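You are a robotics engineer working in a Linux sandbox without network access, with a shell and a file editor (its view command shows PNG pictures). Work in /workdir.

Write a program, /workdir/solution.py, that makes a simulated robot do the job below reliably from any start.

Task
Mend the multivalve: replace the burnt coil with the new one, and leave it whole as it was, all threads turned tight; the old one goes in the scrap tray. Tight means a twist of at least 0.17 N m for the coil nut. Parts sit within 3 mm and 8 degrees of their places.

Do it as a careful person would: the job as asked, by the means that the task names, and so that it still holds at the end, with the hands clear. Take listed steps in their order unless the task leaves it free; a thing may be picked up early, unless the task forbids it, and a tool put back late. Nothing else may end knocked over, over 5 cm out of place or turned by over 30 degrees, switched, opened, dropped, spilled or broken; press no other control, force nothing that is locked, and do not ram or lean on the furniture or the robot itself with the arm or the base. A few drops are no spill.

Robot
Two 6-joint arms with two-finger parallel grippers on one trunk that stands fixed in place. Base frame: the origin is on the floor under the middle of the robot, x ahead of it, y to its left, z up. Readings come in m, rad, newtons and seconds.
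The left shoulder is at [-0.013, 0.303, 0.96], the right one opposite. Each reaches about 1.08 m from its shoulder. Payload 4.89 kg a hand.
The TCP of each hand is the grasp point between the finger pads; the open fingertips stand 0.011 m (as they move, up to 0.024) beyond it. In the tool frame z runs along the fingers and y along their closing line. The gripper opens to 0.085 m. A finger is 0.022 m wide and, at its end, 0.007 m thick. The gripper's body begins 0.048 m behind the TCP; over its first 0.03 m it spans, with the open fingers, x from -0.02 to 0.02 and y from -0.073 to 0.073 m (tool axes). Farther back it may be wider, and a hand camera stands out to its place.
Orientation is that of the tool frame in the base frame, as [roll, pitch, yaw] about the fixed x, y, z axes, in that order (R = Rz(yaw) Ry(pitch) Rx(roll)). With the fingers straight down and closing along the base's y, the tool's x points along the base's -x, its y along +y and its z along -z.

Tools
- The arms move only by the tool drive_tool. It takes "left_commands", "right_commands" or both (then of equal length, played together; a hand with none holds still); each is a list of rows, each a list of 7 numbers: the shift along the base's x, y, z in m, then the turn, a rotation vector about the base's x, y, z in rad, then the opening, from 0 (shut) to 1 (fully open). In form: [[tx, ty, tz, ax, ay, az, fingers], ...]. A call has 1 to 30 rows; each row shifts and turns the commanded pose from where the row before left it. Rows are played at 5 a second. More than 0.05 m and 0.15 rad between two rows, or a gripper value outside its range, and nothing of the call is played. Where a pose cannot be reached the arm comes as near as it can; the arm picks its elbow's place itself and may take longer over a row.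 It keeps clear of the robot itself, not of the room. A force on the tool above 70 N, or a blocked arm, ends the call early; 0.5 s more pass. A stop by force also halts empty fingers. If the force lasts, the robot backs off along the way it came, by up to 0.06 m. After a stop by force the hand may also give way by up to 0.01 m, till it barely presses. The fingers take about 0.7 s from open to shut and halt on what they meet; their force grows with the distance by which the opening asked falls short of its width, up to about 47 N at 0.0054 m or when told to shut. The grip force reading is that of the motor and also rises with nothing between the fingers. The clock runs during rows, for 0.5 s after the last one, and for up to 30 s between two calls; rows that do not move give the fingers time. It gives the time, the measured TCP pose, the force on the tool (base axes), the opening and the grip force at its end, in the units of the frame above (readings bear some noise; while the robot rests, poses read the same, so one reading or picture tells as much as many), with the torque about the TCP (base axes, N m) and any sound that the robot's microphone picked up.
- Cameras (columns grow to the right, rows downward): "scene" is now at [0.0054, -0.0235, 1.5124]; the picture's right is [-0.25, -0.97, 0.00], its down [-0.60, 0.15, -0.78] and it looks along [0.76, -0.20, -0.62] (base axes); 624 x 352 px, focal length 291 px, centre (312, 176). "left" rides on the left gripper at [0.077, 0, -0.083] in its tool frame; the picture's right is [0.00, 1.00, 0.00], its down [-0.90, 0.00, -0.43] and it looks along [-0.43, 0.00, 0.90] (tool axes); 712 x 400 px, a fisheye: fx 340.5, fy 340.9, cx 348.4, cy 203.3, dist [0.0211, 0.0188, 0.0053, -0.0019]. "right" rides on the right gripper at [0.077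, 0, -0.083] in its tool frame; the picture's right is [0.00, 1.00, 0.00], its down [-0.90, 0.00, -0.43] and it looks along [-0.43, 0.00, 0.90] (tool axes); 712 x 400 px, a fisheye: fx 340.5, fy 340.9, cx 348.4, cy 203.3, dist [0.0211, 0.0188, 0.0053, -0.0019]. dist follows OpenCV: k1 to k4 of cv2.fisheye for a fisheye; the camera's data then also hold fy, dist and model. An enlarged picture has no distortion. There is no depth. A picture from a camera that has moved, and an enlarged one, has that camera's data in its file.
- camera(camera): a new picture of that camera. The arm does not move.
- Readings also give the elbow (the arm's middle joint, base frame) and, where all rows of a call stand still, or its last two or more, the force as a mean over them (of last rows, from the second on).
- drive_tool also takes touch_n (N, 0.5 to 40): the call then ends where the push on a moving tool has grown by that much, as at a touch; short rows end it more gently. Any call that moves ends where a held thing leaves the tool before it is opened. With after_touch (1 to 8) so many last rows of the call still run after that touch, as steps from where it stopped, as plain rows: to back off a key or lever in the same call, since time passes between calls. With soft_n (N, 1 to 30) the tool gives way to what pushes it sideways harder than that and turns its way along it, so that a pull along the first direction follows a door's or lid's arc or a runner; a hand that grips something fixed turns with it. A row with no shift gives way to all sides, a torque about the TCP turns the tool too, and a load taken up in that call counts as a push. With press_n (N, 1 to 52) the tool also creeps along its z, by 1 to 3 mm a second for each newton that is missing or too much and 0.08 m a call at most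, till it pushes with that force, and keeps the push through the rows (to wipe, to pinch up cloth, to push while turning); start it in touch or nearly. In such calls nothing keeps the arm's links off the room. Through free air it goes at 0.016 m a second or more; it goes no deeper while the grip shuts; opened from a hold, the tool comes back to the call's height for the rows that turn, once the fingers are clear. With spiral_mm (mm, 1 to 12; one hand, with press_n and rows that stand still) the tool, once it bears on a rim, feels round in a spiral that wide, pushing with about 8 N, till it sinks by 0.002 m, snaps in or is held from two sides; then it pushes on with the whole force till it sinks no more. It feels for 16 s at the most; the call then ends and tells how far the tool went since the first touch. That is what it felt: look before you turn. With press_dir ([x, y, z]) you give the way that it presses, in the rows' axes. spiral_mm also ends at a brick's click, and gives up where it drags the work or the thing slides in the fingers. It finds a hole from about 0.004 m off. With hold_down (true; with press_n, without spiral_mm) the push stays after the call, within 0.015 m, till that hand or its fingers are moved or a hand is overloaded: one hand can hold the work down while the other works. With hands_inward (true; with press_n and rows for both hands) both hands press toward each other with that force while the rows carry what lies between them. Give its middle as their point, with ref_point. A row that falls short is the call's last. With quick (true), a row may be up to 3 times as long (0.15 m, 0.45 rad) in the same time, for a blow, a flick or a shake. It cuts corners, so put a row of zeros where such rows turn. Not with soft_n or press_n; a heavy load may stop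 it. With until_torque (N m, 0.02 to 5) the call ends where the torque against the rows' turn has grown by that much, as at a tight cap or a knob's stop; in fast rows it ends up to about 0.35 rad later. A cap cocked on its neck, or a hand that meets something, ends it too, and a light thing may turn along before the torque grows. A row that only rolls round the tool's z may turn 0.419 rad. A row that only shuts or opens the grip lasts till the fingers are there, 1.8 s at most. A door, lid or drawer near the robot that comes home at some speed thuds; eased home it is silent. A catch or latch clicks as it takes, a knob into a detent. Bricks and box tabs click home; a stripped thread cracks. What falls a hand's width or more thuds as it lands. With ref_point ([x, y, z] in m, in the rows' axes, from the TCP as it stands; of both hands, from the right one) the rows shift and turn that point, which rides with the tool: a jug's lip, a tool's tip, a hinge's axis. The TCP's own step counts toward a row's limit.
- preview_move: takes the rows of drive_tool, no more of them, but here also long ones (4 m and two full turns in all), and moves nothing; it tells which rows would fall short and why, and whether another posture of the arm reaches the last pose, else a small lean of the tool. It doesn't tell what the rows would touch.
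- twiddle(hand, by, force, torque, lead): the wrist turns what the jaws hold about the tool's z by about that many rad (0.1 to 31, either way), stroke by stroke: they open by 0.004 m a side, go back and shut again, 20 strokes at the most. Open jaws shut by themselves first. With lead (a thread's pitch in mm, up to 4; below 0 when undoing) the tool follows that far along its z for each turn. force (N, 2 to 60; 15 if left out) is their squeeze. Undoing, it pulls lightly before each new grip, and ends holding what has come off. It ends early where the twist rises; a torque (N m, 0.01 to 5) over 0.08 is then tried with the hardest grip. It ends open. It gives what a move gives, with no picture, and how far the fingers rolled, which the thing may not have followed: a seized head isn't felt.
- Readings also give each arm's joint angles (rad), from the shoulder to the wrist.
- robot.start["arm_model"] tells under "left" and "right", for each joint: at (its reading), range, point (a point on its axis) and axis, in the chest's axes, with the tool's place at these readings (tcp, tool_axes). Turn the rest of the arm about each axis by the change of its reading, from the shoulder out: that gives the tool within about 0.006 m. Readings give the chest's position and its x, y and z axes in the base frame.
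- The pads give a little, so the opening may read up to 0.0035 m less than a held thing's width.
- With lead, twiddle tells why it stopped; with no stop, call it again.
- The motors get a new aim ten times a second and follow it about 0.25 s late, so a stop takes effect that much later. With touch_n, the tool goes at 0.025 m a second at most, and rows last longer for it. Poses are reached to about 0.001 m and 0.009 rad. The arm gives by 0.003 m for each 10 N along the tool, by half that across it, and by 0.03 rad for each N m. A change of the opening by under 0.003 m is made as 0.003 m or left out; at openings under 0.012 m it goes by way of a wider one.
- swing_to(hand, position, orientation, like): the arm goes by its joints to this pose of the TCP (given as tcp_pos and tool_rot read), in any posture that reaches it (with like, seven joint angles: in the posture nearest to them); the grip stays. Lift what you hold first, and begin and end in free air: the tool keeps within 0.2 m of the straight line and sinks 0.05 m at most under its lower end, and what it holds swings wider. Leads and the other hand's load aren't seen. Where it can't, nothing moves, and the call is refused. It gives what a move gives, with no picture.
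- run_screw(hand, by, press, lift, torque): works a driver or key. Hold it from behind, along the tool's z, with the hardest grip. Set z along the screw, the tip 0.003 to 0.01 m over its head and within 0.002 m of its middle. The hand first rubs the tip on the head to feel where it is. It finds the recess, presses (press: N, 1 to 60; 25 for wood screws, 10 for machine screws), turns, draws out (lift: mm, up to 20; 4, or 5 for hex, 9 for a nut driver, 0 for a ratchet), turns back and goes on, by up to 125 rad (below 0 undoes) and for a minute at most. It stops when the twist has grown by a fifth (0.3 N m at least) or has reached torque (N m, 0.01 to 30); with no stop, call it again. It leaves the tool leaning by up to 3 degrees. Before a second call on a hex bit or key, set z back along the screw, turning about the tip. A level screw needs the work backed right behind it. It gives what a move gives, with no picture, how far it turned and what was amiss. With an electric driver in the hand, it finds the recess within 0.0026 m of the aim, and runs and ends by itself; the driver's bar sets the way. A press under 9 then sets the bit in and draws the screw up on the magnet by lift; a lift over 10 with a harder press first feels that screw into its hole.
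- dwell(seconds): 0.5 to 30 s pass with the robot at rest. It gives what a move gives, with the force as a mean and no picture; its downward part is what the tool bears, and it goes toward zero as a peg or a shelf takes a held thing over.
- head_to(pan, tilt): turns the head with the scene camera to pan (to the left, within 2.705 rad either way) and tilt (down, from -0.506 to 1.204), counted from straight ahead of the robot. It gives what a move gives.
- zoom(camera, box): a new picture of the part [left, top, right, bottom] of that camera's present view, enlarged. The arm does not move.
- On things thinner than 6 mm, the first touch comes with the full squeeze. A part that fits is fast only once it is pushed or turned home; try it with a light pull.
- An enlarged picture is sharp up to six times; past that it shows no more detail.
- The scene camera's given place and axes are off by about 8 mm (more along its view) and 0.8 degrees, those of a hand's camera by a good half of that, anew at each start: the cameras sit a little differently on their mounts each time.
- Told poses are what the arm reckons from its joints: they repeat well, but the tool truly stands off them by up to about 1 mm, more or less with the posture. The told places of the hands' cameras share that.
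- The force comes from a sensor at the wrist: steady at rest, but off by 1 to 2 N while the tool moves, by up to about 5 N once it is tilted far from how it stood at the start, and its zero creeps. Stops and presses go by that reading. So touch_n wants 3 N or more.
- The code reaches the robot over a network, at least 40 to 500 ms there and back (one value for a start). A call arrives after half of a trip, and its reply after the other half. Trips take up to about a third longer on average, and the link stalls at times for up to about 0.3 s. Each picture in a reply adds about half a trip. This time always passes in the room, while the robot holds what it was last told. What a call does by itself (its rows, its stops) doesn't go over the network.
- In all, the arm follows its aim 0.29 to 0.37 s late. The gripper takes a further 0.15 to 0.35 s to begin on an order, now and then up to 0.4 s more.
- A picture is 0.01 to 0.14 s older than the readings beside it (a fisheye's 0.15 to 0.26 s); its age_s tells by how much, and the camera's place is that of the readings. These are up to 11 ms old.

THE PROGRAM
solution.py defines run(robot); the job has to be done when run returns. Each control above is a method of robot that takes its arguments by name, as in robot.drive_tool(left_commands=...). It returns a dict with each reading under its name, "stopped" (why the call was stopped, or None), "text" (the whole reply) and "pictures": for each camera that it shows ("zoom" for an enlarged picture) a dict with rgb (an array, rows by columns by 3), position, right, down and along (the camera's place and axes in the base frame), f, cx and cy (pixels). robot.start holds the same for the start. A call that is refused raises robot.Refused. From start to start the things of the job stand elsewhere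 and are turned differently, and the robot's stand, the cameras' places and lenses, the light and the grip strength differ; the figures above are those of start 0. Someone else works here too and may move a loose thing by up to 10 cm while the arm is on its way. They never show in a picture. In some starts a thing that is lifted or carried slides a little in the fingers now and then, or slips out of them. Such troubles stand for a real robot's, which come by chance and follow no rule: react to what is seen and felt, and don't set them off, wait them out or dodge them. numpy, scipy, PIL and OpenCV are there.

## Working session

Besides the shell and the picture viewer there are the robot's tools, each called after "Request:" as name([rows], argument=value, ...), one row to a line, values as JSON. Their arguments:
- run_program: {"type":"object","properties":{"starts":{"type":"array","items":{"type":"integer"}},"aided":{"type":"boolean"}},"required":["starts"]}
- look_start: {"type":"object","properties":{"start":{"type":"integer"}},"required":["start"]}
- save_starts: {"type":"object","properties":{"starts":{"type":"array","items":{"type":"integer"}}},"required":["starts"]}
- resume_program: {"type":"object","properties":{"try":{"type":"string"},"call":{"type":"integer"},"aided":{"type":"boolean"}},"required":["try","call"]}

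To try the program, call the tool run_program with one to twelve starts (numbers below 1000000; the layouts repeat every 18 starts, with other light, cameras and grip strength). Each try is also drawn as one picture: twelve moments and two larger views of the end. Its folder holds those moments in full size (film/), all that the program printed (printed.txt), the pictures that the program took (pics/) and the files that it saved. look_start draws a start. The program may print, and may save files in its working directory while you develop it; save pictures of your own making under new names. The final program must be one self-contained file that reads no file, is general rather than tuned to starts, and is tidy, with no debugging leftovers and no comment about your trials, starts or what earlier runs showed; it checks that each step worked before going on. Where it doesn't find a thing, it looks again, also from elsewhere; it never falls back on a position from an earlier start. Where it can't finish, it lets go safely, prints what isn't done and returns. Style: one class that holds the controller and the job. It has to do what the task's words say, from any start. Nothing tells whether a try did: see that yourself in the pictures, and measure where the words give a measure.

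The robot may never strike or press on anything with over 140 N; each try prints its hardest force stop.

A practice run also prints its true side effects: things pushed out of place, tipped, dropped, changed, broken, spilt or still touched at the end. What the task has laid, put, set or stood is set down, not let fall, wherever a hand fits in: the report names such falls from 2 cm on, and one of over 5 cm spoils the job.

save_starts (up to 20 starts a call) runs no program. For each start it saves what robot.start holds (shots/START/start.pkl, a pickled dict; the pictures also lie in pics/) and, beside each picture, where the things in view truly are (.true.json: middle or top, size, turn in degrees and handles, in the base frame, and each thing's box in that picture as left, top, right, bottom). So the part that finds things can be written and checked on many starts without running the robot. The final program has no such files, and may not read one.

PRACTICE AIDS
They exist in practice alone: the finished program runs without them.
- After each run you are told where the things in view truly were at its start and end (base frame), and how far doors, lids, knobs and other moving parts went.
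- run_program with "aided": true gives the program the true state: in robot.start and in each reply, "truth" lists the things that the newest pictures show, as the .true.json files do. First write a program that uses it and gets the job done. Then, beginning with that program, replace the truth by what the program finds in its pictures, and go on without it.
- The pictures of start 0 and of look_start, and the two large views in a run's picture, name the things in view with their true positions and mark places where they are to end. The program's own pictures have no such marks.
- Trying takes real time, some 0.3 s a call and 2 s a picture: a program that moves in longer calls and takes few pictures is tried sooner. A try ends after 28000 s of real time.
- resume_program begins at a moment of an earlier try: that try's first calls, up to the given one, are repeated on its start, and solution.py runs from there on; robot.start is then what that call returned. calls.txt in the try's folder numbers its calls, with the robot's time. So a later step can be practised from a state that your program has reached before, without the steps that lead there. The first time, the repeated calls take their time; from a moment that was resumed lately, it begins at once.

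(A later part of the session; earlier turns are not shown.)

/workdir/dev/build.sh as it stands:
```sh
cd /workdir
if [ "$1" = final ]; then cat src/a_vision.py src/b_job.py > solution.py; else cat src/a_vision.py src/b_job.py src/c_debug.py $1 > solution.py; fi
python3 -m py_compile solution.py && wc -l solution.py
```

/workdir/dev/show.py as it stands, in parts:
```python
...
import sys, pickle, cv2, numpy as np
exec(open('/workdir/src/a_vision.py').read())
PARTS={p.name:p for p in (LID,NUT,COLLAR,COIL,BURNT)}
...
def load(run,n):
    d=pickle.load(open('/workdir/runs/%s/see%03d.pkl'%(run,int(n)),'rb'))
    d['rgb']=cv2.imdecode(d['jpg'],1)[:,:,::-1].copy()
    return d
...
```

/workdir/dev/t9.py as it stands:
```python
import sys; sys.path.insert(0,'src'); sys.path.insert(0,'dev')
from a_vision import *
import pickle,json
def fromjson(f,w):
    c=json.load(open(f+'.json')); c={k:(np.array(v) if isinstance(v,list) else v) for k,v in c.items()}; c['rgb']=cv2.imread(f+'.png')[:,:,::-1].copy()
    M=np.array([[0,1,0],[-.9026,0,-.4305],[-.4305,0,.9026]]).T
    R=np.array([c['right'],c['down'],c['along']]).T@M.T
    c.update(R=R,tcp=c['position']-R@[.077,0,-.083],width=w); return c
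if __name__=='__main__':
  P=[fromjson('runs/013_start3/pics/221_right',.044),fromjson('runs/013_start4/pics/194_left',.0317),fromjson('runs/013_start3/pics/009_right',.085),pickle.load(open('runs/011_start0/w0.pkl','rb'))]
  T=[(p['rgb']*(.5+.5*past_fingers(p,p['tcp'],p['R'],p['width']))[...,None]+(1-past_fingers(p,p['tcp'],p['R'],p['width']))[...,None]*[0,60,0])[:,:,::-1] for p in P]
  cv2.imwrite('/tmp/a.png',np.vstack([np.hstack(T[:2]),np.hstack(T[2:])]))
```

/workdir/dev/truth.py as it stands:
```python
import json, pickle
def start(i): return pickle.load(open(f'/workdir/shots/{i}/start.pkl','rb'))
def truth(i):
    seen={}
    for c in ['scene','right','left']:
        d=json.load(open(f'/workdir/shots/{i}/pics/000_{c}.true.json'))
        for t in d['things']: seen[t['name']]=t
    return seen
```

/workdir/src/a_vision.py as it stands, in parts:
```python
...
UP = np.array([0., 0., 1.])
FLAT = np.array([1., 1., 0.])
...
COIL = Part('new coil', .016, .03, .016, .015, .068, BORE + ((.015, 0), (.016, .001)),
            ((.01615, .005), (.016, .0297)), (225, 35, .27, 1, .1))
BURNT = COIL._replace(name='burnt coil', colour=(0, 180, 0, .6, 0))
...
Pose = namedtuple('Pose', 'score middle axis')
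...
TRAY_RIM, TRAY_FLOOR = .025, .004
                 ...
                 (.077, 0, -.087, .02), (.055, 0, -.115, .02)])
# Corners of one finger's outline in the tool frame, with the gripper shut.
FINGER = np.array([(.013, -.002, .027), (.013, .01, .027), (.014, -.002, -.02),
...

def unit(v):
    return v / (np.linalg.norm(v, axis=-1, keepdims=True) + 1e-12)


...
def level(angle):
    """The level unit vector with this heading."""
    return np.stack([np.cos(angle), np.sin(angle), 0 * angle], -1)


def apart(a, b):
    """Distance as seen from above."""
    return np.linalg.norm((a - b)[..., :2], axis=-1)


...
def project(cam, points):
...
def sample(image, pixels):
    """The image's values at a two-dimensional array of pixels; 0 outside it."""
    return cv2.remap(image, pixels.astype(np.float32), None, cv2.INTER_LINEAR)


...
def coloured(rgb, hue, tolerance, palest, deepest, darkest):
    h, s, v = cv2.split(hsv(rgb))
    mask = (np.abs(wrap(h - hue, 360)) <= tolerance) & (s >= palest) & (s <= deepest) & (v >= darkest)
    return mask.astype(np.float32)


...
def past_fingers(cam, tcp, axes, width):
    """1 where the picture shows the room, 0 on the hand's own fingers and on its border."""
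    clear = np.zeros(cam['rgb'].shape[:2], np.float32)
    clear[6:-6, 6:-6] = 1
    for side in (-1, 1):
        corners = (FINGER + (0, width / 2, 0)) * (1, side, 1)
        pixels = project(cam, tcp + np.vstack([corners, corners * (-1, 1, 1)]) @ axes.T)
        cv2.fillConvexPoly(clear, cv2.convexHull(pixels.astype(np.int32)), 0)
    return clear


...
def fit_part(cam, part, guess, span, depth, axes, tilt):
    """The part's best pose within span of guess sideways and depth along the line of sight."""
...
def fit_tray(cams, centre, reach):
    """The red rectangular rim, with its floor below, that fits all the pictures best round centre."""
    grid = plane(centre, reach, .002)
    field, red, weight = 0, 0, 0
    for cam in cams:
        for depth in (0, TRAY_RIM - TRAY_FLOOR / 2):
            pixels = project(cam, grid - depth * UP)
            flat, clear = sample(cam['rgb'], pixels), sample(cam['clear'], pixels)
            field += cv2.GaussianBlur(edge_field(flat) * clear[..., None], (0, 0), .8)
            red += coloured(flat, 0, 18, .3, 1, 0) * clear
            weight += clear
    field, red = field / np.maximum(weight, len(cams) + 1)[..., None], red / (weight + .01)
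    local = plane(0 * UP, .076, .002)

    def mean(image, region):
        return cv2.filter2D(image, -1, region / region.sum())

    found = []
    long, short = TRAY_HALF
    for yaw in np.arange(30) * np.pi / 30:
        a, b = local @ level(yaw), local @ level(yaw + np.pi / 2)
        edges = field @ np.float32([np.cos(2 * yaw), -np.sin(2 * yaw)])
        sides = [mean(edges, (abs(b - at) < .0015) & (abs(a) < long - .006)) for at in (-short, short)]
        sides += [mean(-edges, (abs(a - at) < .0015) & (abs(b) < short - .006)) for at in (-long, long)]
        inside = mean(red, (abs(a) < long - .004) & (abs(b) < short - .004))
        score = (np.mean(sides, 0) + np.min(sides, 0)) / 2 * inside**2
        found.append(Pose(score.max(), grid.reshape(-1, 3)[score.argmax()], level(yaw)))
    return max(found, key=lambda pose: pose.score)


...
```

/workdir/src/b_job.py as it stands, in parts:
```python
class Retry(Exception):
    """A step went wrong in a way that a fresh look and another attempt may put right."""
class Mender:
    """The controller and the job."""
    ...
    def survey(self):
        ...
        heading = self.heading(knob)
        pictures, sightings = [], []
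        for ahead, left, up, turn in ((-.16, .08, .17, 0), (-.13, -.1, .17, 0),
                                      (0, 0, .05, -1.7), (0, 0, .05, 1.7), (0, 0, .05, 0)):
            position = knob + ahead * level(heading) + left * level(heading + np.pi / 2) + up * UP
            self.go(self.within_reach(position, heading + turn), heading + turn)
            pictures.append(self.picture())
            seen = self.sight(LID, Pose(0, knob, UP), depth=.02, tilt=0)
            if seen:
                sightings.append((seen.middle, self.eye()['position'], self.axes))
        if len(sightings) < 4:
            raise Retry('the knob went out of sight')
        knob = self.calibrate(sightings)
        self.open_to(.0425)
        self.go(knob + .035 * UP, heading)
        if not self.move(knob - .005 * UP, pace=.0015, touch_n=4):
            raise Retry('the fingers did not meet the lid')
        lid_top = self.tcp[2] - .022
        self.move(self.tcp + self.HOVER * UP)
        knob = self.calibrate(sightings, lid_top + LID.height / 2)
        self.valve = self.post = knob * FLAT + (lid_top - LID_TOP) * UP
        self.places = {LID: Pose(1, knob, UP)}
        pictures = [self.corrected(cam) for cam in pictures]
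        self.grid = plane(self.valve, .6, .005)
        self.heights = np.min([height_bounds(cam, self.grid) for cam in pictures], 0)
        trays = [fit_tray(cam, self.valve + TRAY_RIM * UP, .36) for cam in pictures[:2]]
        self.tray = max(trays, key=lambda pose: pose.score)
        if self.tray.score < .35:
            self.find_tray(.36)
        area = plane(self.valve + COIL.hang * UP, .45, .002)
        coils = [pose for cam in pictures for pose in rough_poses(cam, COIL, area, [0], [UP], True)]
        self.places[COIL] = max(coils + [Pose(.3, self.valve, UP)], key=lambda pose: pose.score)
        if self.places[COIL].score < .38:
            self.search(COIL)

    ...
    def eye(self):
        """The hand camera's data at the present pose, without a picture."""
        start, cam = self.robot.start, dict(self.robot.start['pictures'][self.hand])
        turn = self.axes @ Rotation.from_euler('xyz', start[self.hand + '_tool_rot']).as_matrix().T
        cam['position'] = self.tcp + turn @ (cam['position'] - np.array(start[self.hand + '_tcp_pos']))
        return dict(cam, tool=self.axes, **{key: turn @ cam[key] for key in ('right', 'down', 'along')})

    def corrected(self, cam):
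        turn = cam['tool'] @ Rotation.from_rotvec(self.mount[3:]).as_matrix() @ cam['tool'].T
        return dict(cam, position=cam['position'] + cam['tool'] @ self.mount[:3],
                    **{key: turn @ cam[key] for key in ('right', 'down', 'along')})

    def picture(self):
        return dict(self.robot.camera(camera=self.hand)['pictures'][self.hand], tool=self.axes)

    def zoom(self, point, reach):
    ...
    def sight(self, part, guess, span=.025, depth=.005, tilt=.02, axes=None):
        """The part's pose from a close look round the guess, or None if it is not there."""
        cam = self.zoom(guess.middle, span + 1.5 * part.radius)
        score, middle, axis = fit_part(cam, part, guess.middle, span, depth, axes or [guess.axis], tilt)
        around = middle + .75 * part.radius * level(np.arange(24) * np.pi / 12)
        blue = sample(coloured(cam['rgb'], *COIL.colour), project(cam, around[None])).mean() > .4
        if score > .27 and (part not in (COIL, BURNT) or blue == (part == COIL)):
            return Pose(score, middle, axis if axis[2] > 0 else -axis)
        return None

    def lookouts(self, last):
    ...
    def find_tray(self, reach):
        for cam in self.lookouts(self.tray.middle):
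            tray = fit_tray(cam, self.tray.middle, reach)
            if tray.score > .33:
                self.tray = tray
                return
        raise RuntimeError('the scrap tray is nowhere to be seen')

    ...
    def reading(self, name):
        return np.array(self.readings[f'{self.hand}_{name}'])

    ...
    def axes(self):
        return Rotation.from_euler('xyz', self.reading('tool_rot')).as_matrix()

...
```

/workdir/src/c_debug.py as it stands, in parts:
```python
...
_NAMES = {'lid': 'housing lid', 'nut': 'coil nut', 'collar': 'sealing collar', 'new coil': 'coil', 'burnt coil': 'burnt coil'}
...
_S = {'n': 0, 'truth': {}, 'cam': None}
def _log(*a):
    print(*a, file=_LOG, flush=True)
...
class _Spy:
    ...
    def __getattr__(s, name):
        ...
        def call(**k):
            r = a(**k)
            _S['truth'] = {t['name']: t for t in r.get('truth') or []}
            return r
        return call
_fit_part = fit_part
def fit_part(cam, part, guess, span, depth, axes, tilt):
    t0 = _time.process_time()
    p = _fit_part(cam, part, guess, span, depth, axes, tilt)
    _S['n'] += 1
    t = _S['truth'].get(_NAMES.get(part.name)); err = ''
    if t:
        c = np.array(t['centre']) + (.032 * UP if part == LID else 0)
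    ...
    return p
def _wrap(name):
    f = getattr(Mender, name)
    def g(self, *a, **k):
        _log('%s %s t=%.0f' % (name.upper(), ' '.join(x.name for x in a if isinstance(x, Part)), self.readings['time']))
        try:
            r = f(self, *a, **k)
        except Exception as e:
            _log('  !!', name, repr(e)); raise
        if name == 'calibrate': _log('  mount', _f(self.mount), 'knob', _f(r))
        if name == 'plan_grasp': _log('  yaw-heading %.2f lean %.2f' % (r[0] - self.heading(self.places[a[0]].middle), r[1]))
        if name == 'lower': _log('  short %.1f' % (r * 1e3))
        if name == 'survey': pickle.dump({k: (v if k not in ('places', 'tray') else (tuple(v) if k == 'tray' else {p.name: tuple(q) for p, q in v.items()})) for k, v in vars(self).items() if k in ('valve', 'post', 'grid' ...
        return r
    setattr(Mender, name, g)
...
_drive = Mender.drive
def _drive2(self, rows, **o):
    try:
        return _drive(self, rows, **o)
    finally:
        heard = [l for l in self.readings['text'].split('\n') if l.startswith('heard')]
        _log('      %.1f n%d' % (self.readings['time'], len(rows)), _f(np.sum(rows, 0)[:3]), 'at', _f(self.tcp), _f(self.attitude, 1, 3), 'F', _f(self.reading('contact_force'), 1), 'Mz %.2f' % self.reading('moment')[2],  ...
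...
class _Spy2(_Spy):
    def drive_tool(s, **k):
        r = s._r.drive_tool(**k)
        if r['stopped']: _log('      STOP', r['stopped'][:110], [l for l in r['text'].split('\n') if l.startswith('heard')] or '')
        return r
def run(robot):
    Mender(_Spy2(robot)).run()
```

View /tmp/a.png

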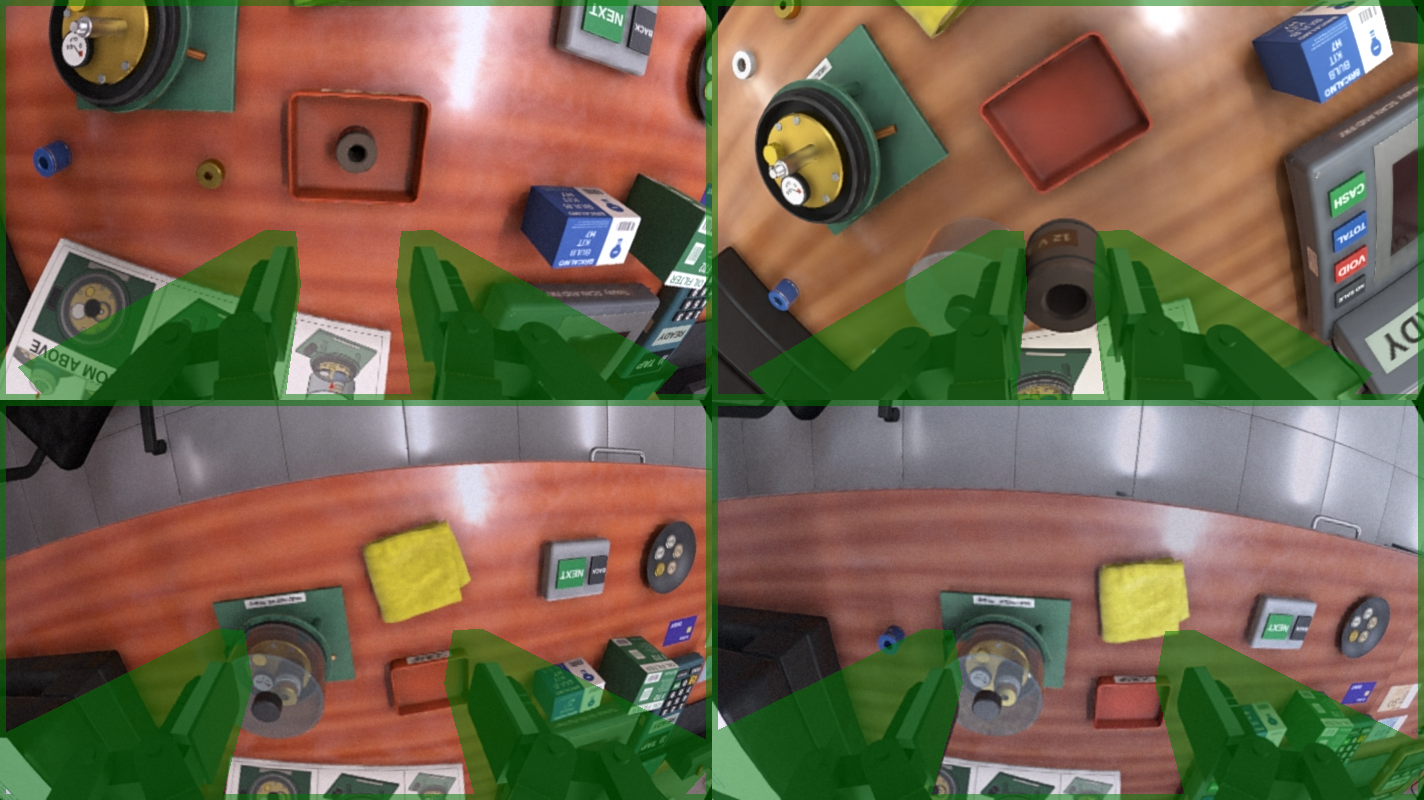

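```bash
cd /workdir; python3 - <<'E'
p='src/a_vision.py'; s=open(p).read()
a=s.index("# Corners of one finger's"); b=s.index("\n\ndef unit(v)")
s=s[:a]+"""# Corners of a finger's pad and of its links, counted from the tip of its gripping face.
FINGER = np.array([[(.012, -.001, .002), (.012, .009, .002), (.012, -.001, -.045), (.012, .019, -.04)],
                   [(.014, .001, -.042), (.014, .021, -.042), (.02, .001, -.075), (.021, .042, -.072)]])
"""+s[b:]
a=s.index("    for side in (-1, 1):\n        corners"); b=s.index("    return clear")
s=s[:a]+"""    for piece in FINGER + (0, width / 2, .025 - 1.9 * width**2):
        for corners in (piece, piece * (1, -1, 1)):
            pixels = project(cam, tcp + np.vstack([corners, corners * (-1, 1, 1)]) @ axes.T)
            cv2.fillConvexPoly(clear, cv2.convexHull(pixels.astype(np.int32)), 0)
"""+s[b:]
open(p,'w').write(s)
E
python3 dev/t9.py 2>/dev/null
cat > dev/t10.py <<'E'
from t9 import *
import truth,time
for i in [0,1,2,3,4,5,6,9,11,13,14,17]:
    T=truth.truth(i); c=np.array(T['housing lid']['centre']); desk=c[2]-0.102; c0=c*FLAT+desk*UP
    out=[]; t=time.time(); P=[]
    for k in (0,1,3,4,5):
        p=pickle.load(open(f'runs/011_start{i}/w{k}.pkl','rb')); p['clear']=past_fingers(p,p['tcp'],p['R'],p['width']); P.append(p)
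        T={**T,**{t['name']:t for t in p['truth']}}
    tr=np.array(T['scrap']['top'])
    for ps in [[p] for p in P]+[P[:2],P]:
        f=fit_tray(ps,c0+TRAY_RIM*UP,0.36)
        out.append('%.2f(%d)'%(f.score,apart(f.middle,tr)*1e3))
    print(i,*out,'%.1f'%(time.time()-t))
for f,w,tr in (('runs/013_start3/pics/221_right',.044,[.88,-.107,.794]),('runs/013_start4/pics/194_left',.0317,[.75,.455,.776]),('runs/013_start4/pics/209_left',.044,[.747,.452,.776])):
    p=fromjson(f,w); p['clear']=past_fingers(p,p['tcp'],p['R'],p['width']); r=fit_tray([p],np.array(tr),.16); print(r.score,(r.middle-tr)*1e3)
E
python3 dev/t10.py
```

```text
0 0.32(4) 0.16(196) 0.12(412) 0.16(2) 0.07(324) 0.31(5) 0.25(2) 8.7
1 0.37(6) 0.37(6) 0.00(262) 0.20(9) 0.28(6) 0.36(5) 0.29(5) 8.6
2 0.36(4) 0.39(11) 0.00(81) 0.18(9) 0.25(6) 0.39(4) 0.32(4) 8.7
3 0.35(13) 0.23(477) 0.16(409) 0.21(3) 0.14(47) 0.32(1) 0.29(1) 8.2
4 0.36(3) 0.40(3) 0.00(77) 0.15(9) 0.24(3) 0.39(3) 0.35(3) 8.6
5 0.40(8) 0.42(17) 0.13(378) 0.38(13) 0.38(4) 0.41(8) 0.37(8) 8.7
6 0.41(5) 0.38(5) 0.00(73) 0.08(6) 0.16(4) 0.40(5) 0.35(5) 8.7
9 0.42(5) 0.43(3) 0.00(71) 0.07(3) 0.21(5) 0.40(3) 0.34(3) 8.8
11 0.40(2) 0.42(1) 0.00(392) 0.40(0) 0.35(1) 0.39(1) 0.39(1) 8.7
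13 0.35(11) 0.07(17) 0.00(481) 0.19(15) 0.03(7) 0.31(16) 0.26(11) 8.2
14 0.33(9) 0.43(20) 0.18(385) 0.14(402) 0.17(7) 0.39(11) 0.33(11) 8.3
17 0.44(7) 0.42(6) 0.00(90) 0.36(9) 0.39(6) 0.41(7) 0.34(6) 8.1
0.32243773 [-2. -8.  0.]
0.38731295 [2. 4. 0.]
0.29998228 [2. 4. 0.]
```

View /tmp/a.png

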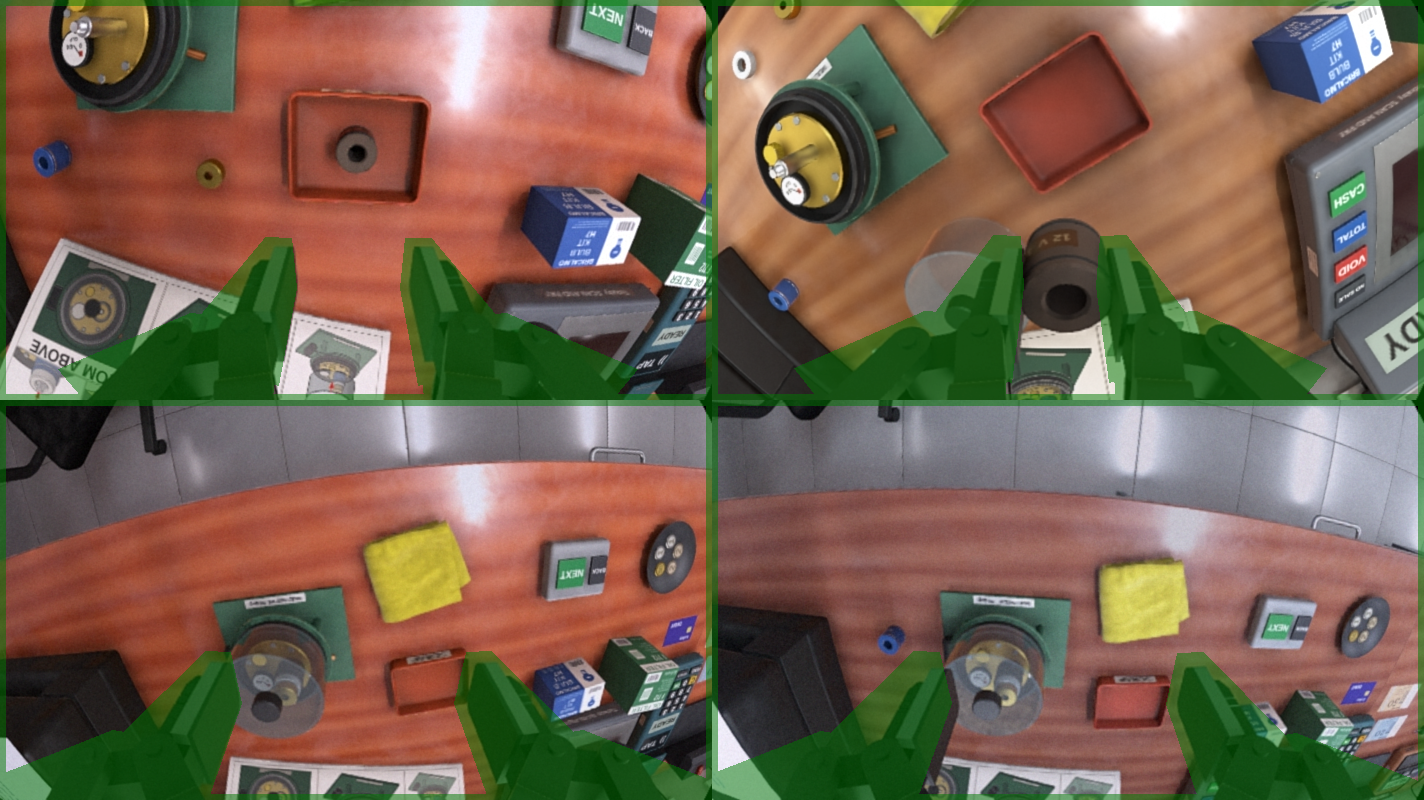

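```bash
cd /workdir; python3 - <<'E'
p='src/a_vision.py'; s=open(p).read()
s=s.replace("/ 2 * inside**2","/ 2 * np.minimum(inside / .8, 1)**2")
open(p,'w').write(s)
p='src/b_job.py'; s=open(p).read()
def rep(a,b):
    global s
    assert s.count(a)==1,a
    s=s.replace(a,b)
rep("""            if seen:
                sightings.append((seen.middle, self.eye()['position'], self.axes))
        if len(sightings) < 4:
            raise Retry('the knob went out of sight')
""","""            if not seen or np.linalg.norm(seen.middle - knob) > .025:
                raise Retry('the knob went out of sight')
            sightings.append((seen.middle, self.eye()['position'], self.axes))
""")
rep("""        trays = [fit_tray(cam, self.valve + TRAY_RIM * UP, .36) for cam in pictures[:2]]
        self.tray = max(trays, key=lambda pose: pose.score)
        if self.tray.score < .35:
""","""        self.tray = fit_tray(pictures, self.valve + TRAY_RIM * UP, .36)
        if self.tray.score < .22:
""")
rep("""            tray = fit_tray(cam, self.tray.middle, reach)
            if tray.score > .33:
""","""            tray = fit_tray([cam], self.tray.middle, reach)
            if tray.score > .3:
""")
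rep("""        return dict(self.robot.camera(camera=self.hand)['pictures'][self.hand], tool=self.axes)
""","""        cam = dict(self.robot.camera(camera=self.hand)['pictures'][self.hand], tool=self.axes)
        return dict(cam, clear=past_fingers(self.corrected(cam), self.tcp, self.axes, self.reading('grip_width')))
""")
rep("""        score, middle, axis = fit_part(cam, part, guess.middle, span, depth, axes or [guess.axis], tilt)
        around = middle + .75 * part.radius * level(np.arange(24) * np.pi / 12)
        blue = sample(coloured(cam['rgb'], *COIL.colour), project(cam, around[None])).mean() > .4
        if score > .27 and (part not in (COIL, BURNT) or blue == (part == COIL)):
            return Pose(score, middle, axis if axis[2] > 0 else -axis)
        return None
""","""        pose = fit_part(cam, part, guess.middle, span, depth, axes or [guess.axis], tilt)
        return pose if pose.score > .27 else None
""")
open(p,'w').write(s)
p='src/c_debug.py'; s=open(p).read()
rep("""def _wrap(name):""","""_picture = Mender.picture
def _picture2(self):
    cam = _picture(self)
    _S['n'] += 1
    d = {k: v for k, v in cam.items() if k not in ('rgb', 'clear')}
    d.update(jpg=cv2.imencode('.png', cam['rgb'][:, :, ::-1])[1], part='wide', truth=_S['truth'], tcp=self.tcp, width=self.reading('grip_width'))
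    pickle.dump(d, open('see%03d.pkl' % _S['n'], 'wb'))
    _log('    wide#%d' % _S['n'])
    return cam
Mender.picture = _picture2
def _wrap(name):""")
rep("""        if r['stopped']: _log('      STOP', r['stopped'][:110], [l for l in r['text'].split('\\n') if l.startswith('heard')] or '')
""","""        if r['stopped']: _log('      STOP', r['stopped'][:50 if 'asked' in r['stopped'] else 400], [l for l in r['text'].split('\\n') if l.startswith('heard')] or '')
""")
rep("""            _S['truth'] = {t['name']: t for t in r.get('truth') or []}
""","""            _S['truth'] = {t['name']: t for t in r.get('truth') or []}
            m = _S.get('m')
            for n, t in _S['truth'].items():
                if 'centre' not in t: continue
                old = _S.setdefault('all', {}).get(n)
                if old and np.linalg.norm(np.subtract(old['centre'], t['centre'])) > .004 and n not in _S.get('touched', ()):
                    _log('  MOVED', n, old['centre'], '->', t['centre'], 'tilt', t.get('tilt'))
                _S['all'][n] = t
            _S['touched'] = {_NAMES[m.held.name]} if m and m.held else set()
""")
rep("""def _drive2(self, rows, **o):
""","""def _drive2(self, rows, **o):
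    _S['m'] = self
    if self.held: _S.setdefault('touched', set()).add(_NAMES[self.held.name])
""")
open(p,'w').write(s)
E
sh dev/build.sh
```

```text
1043 solution.py
```

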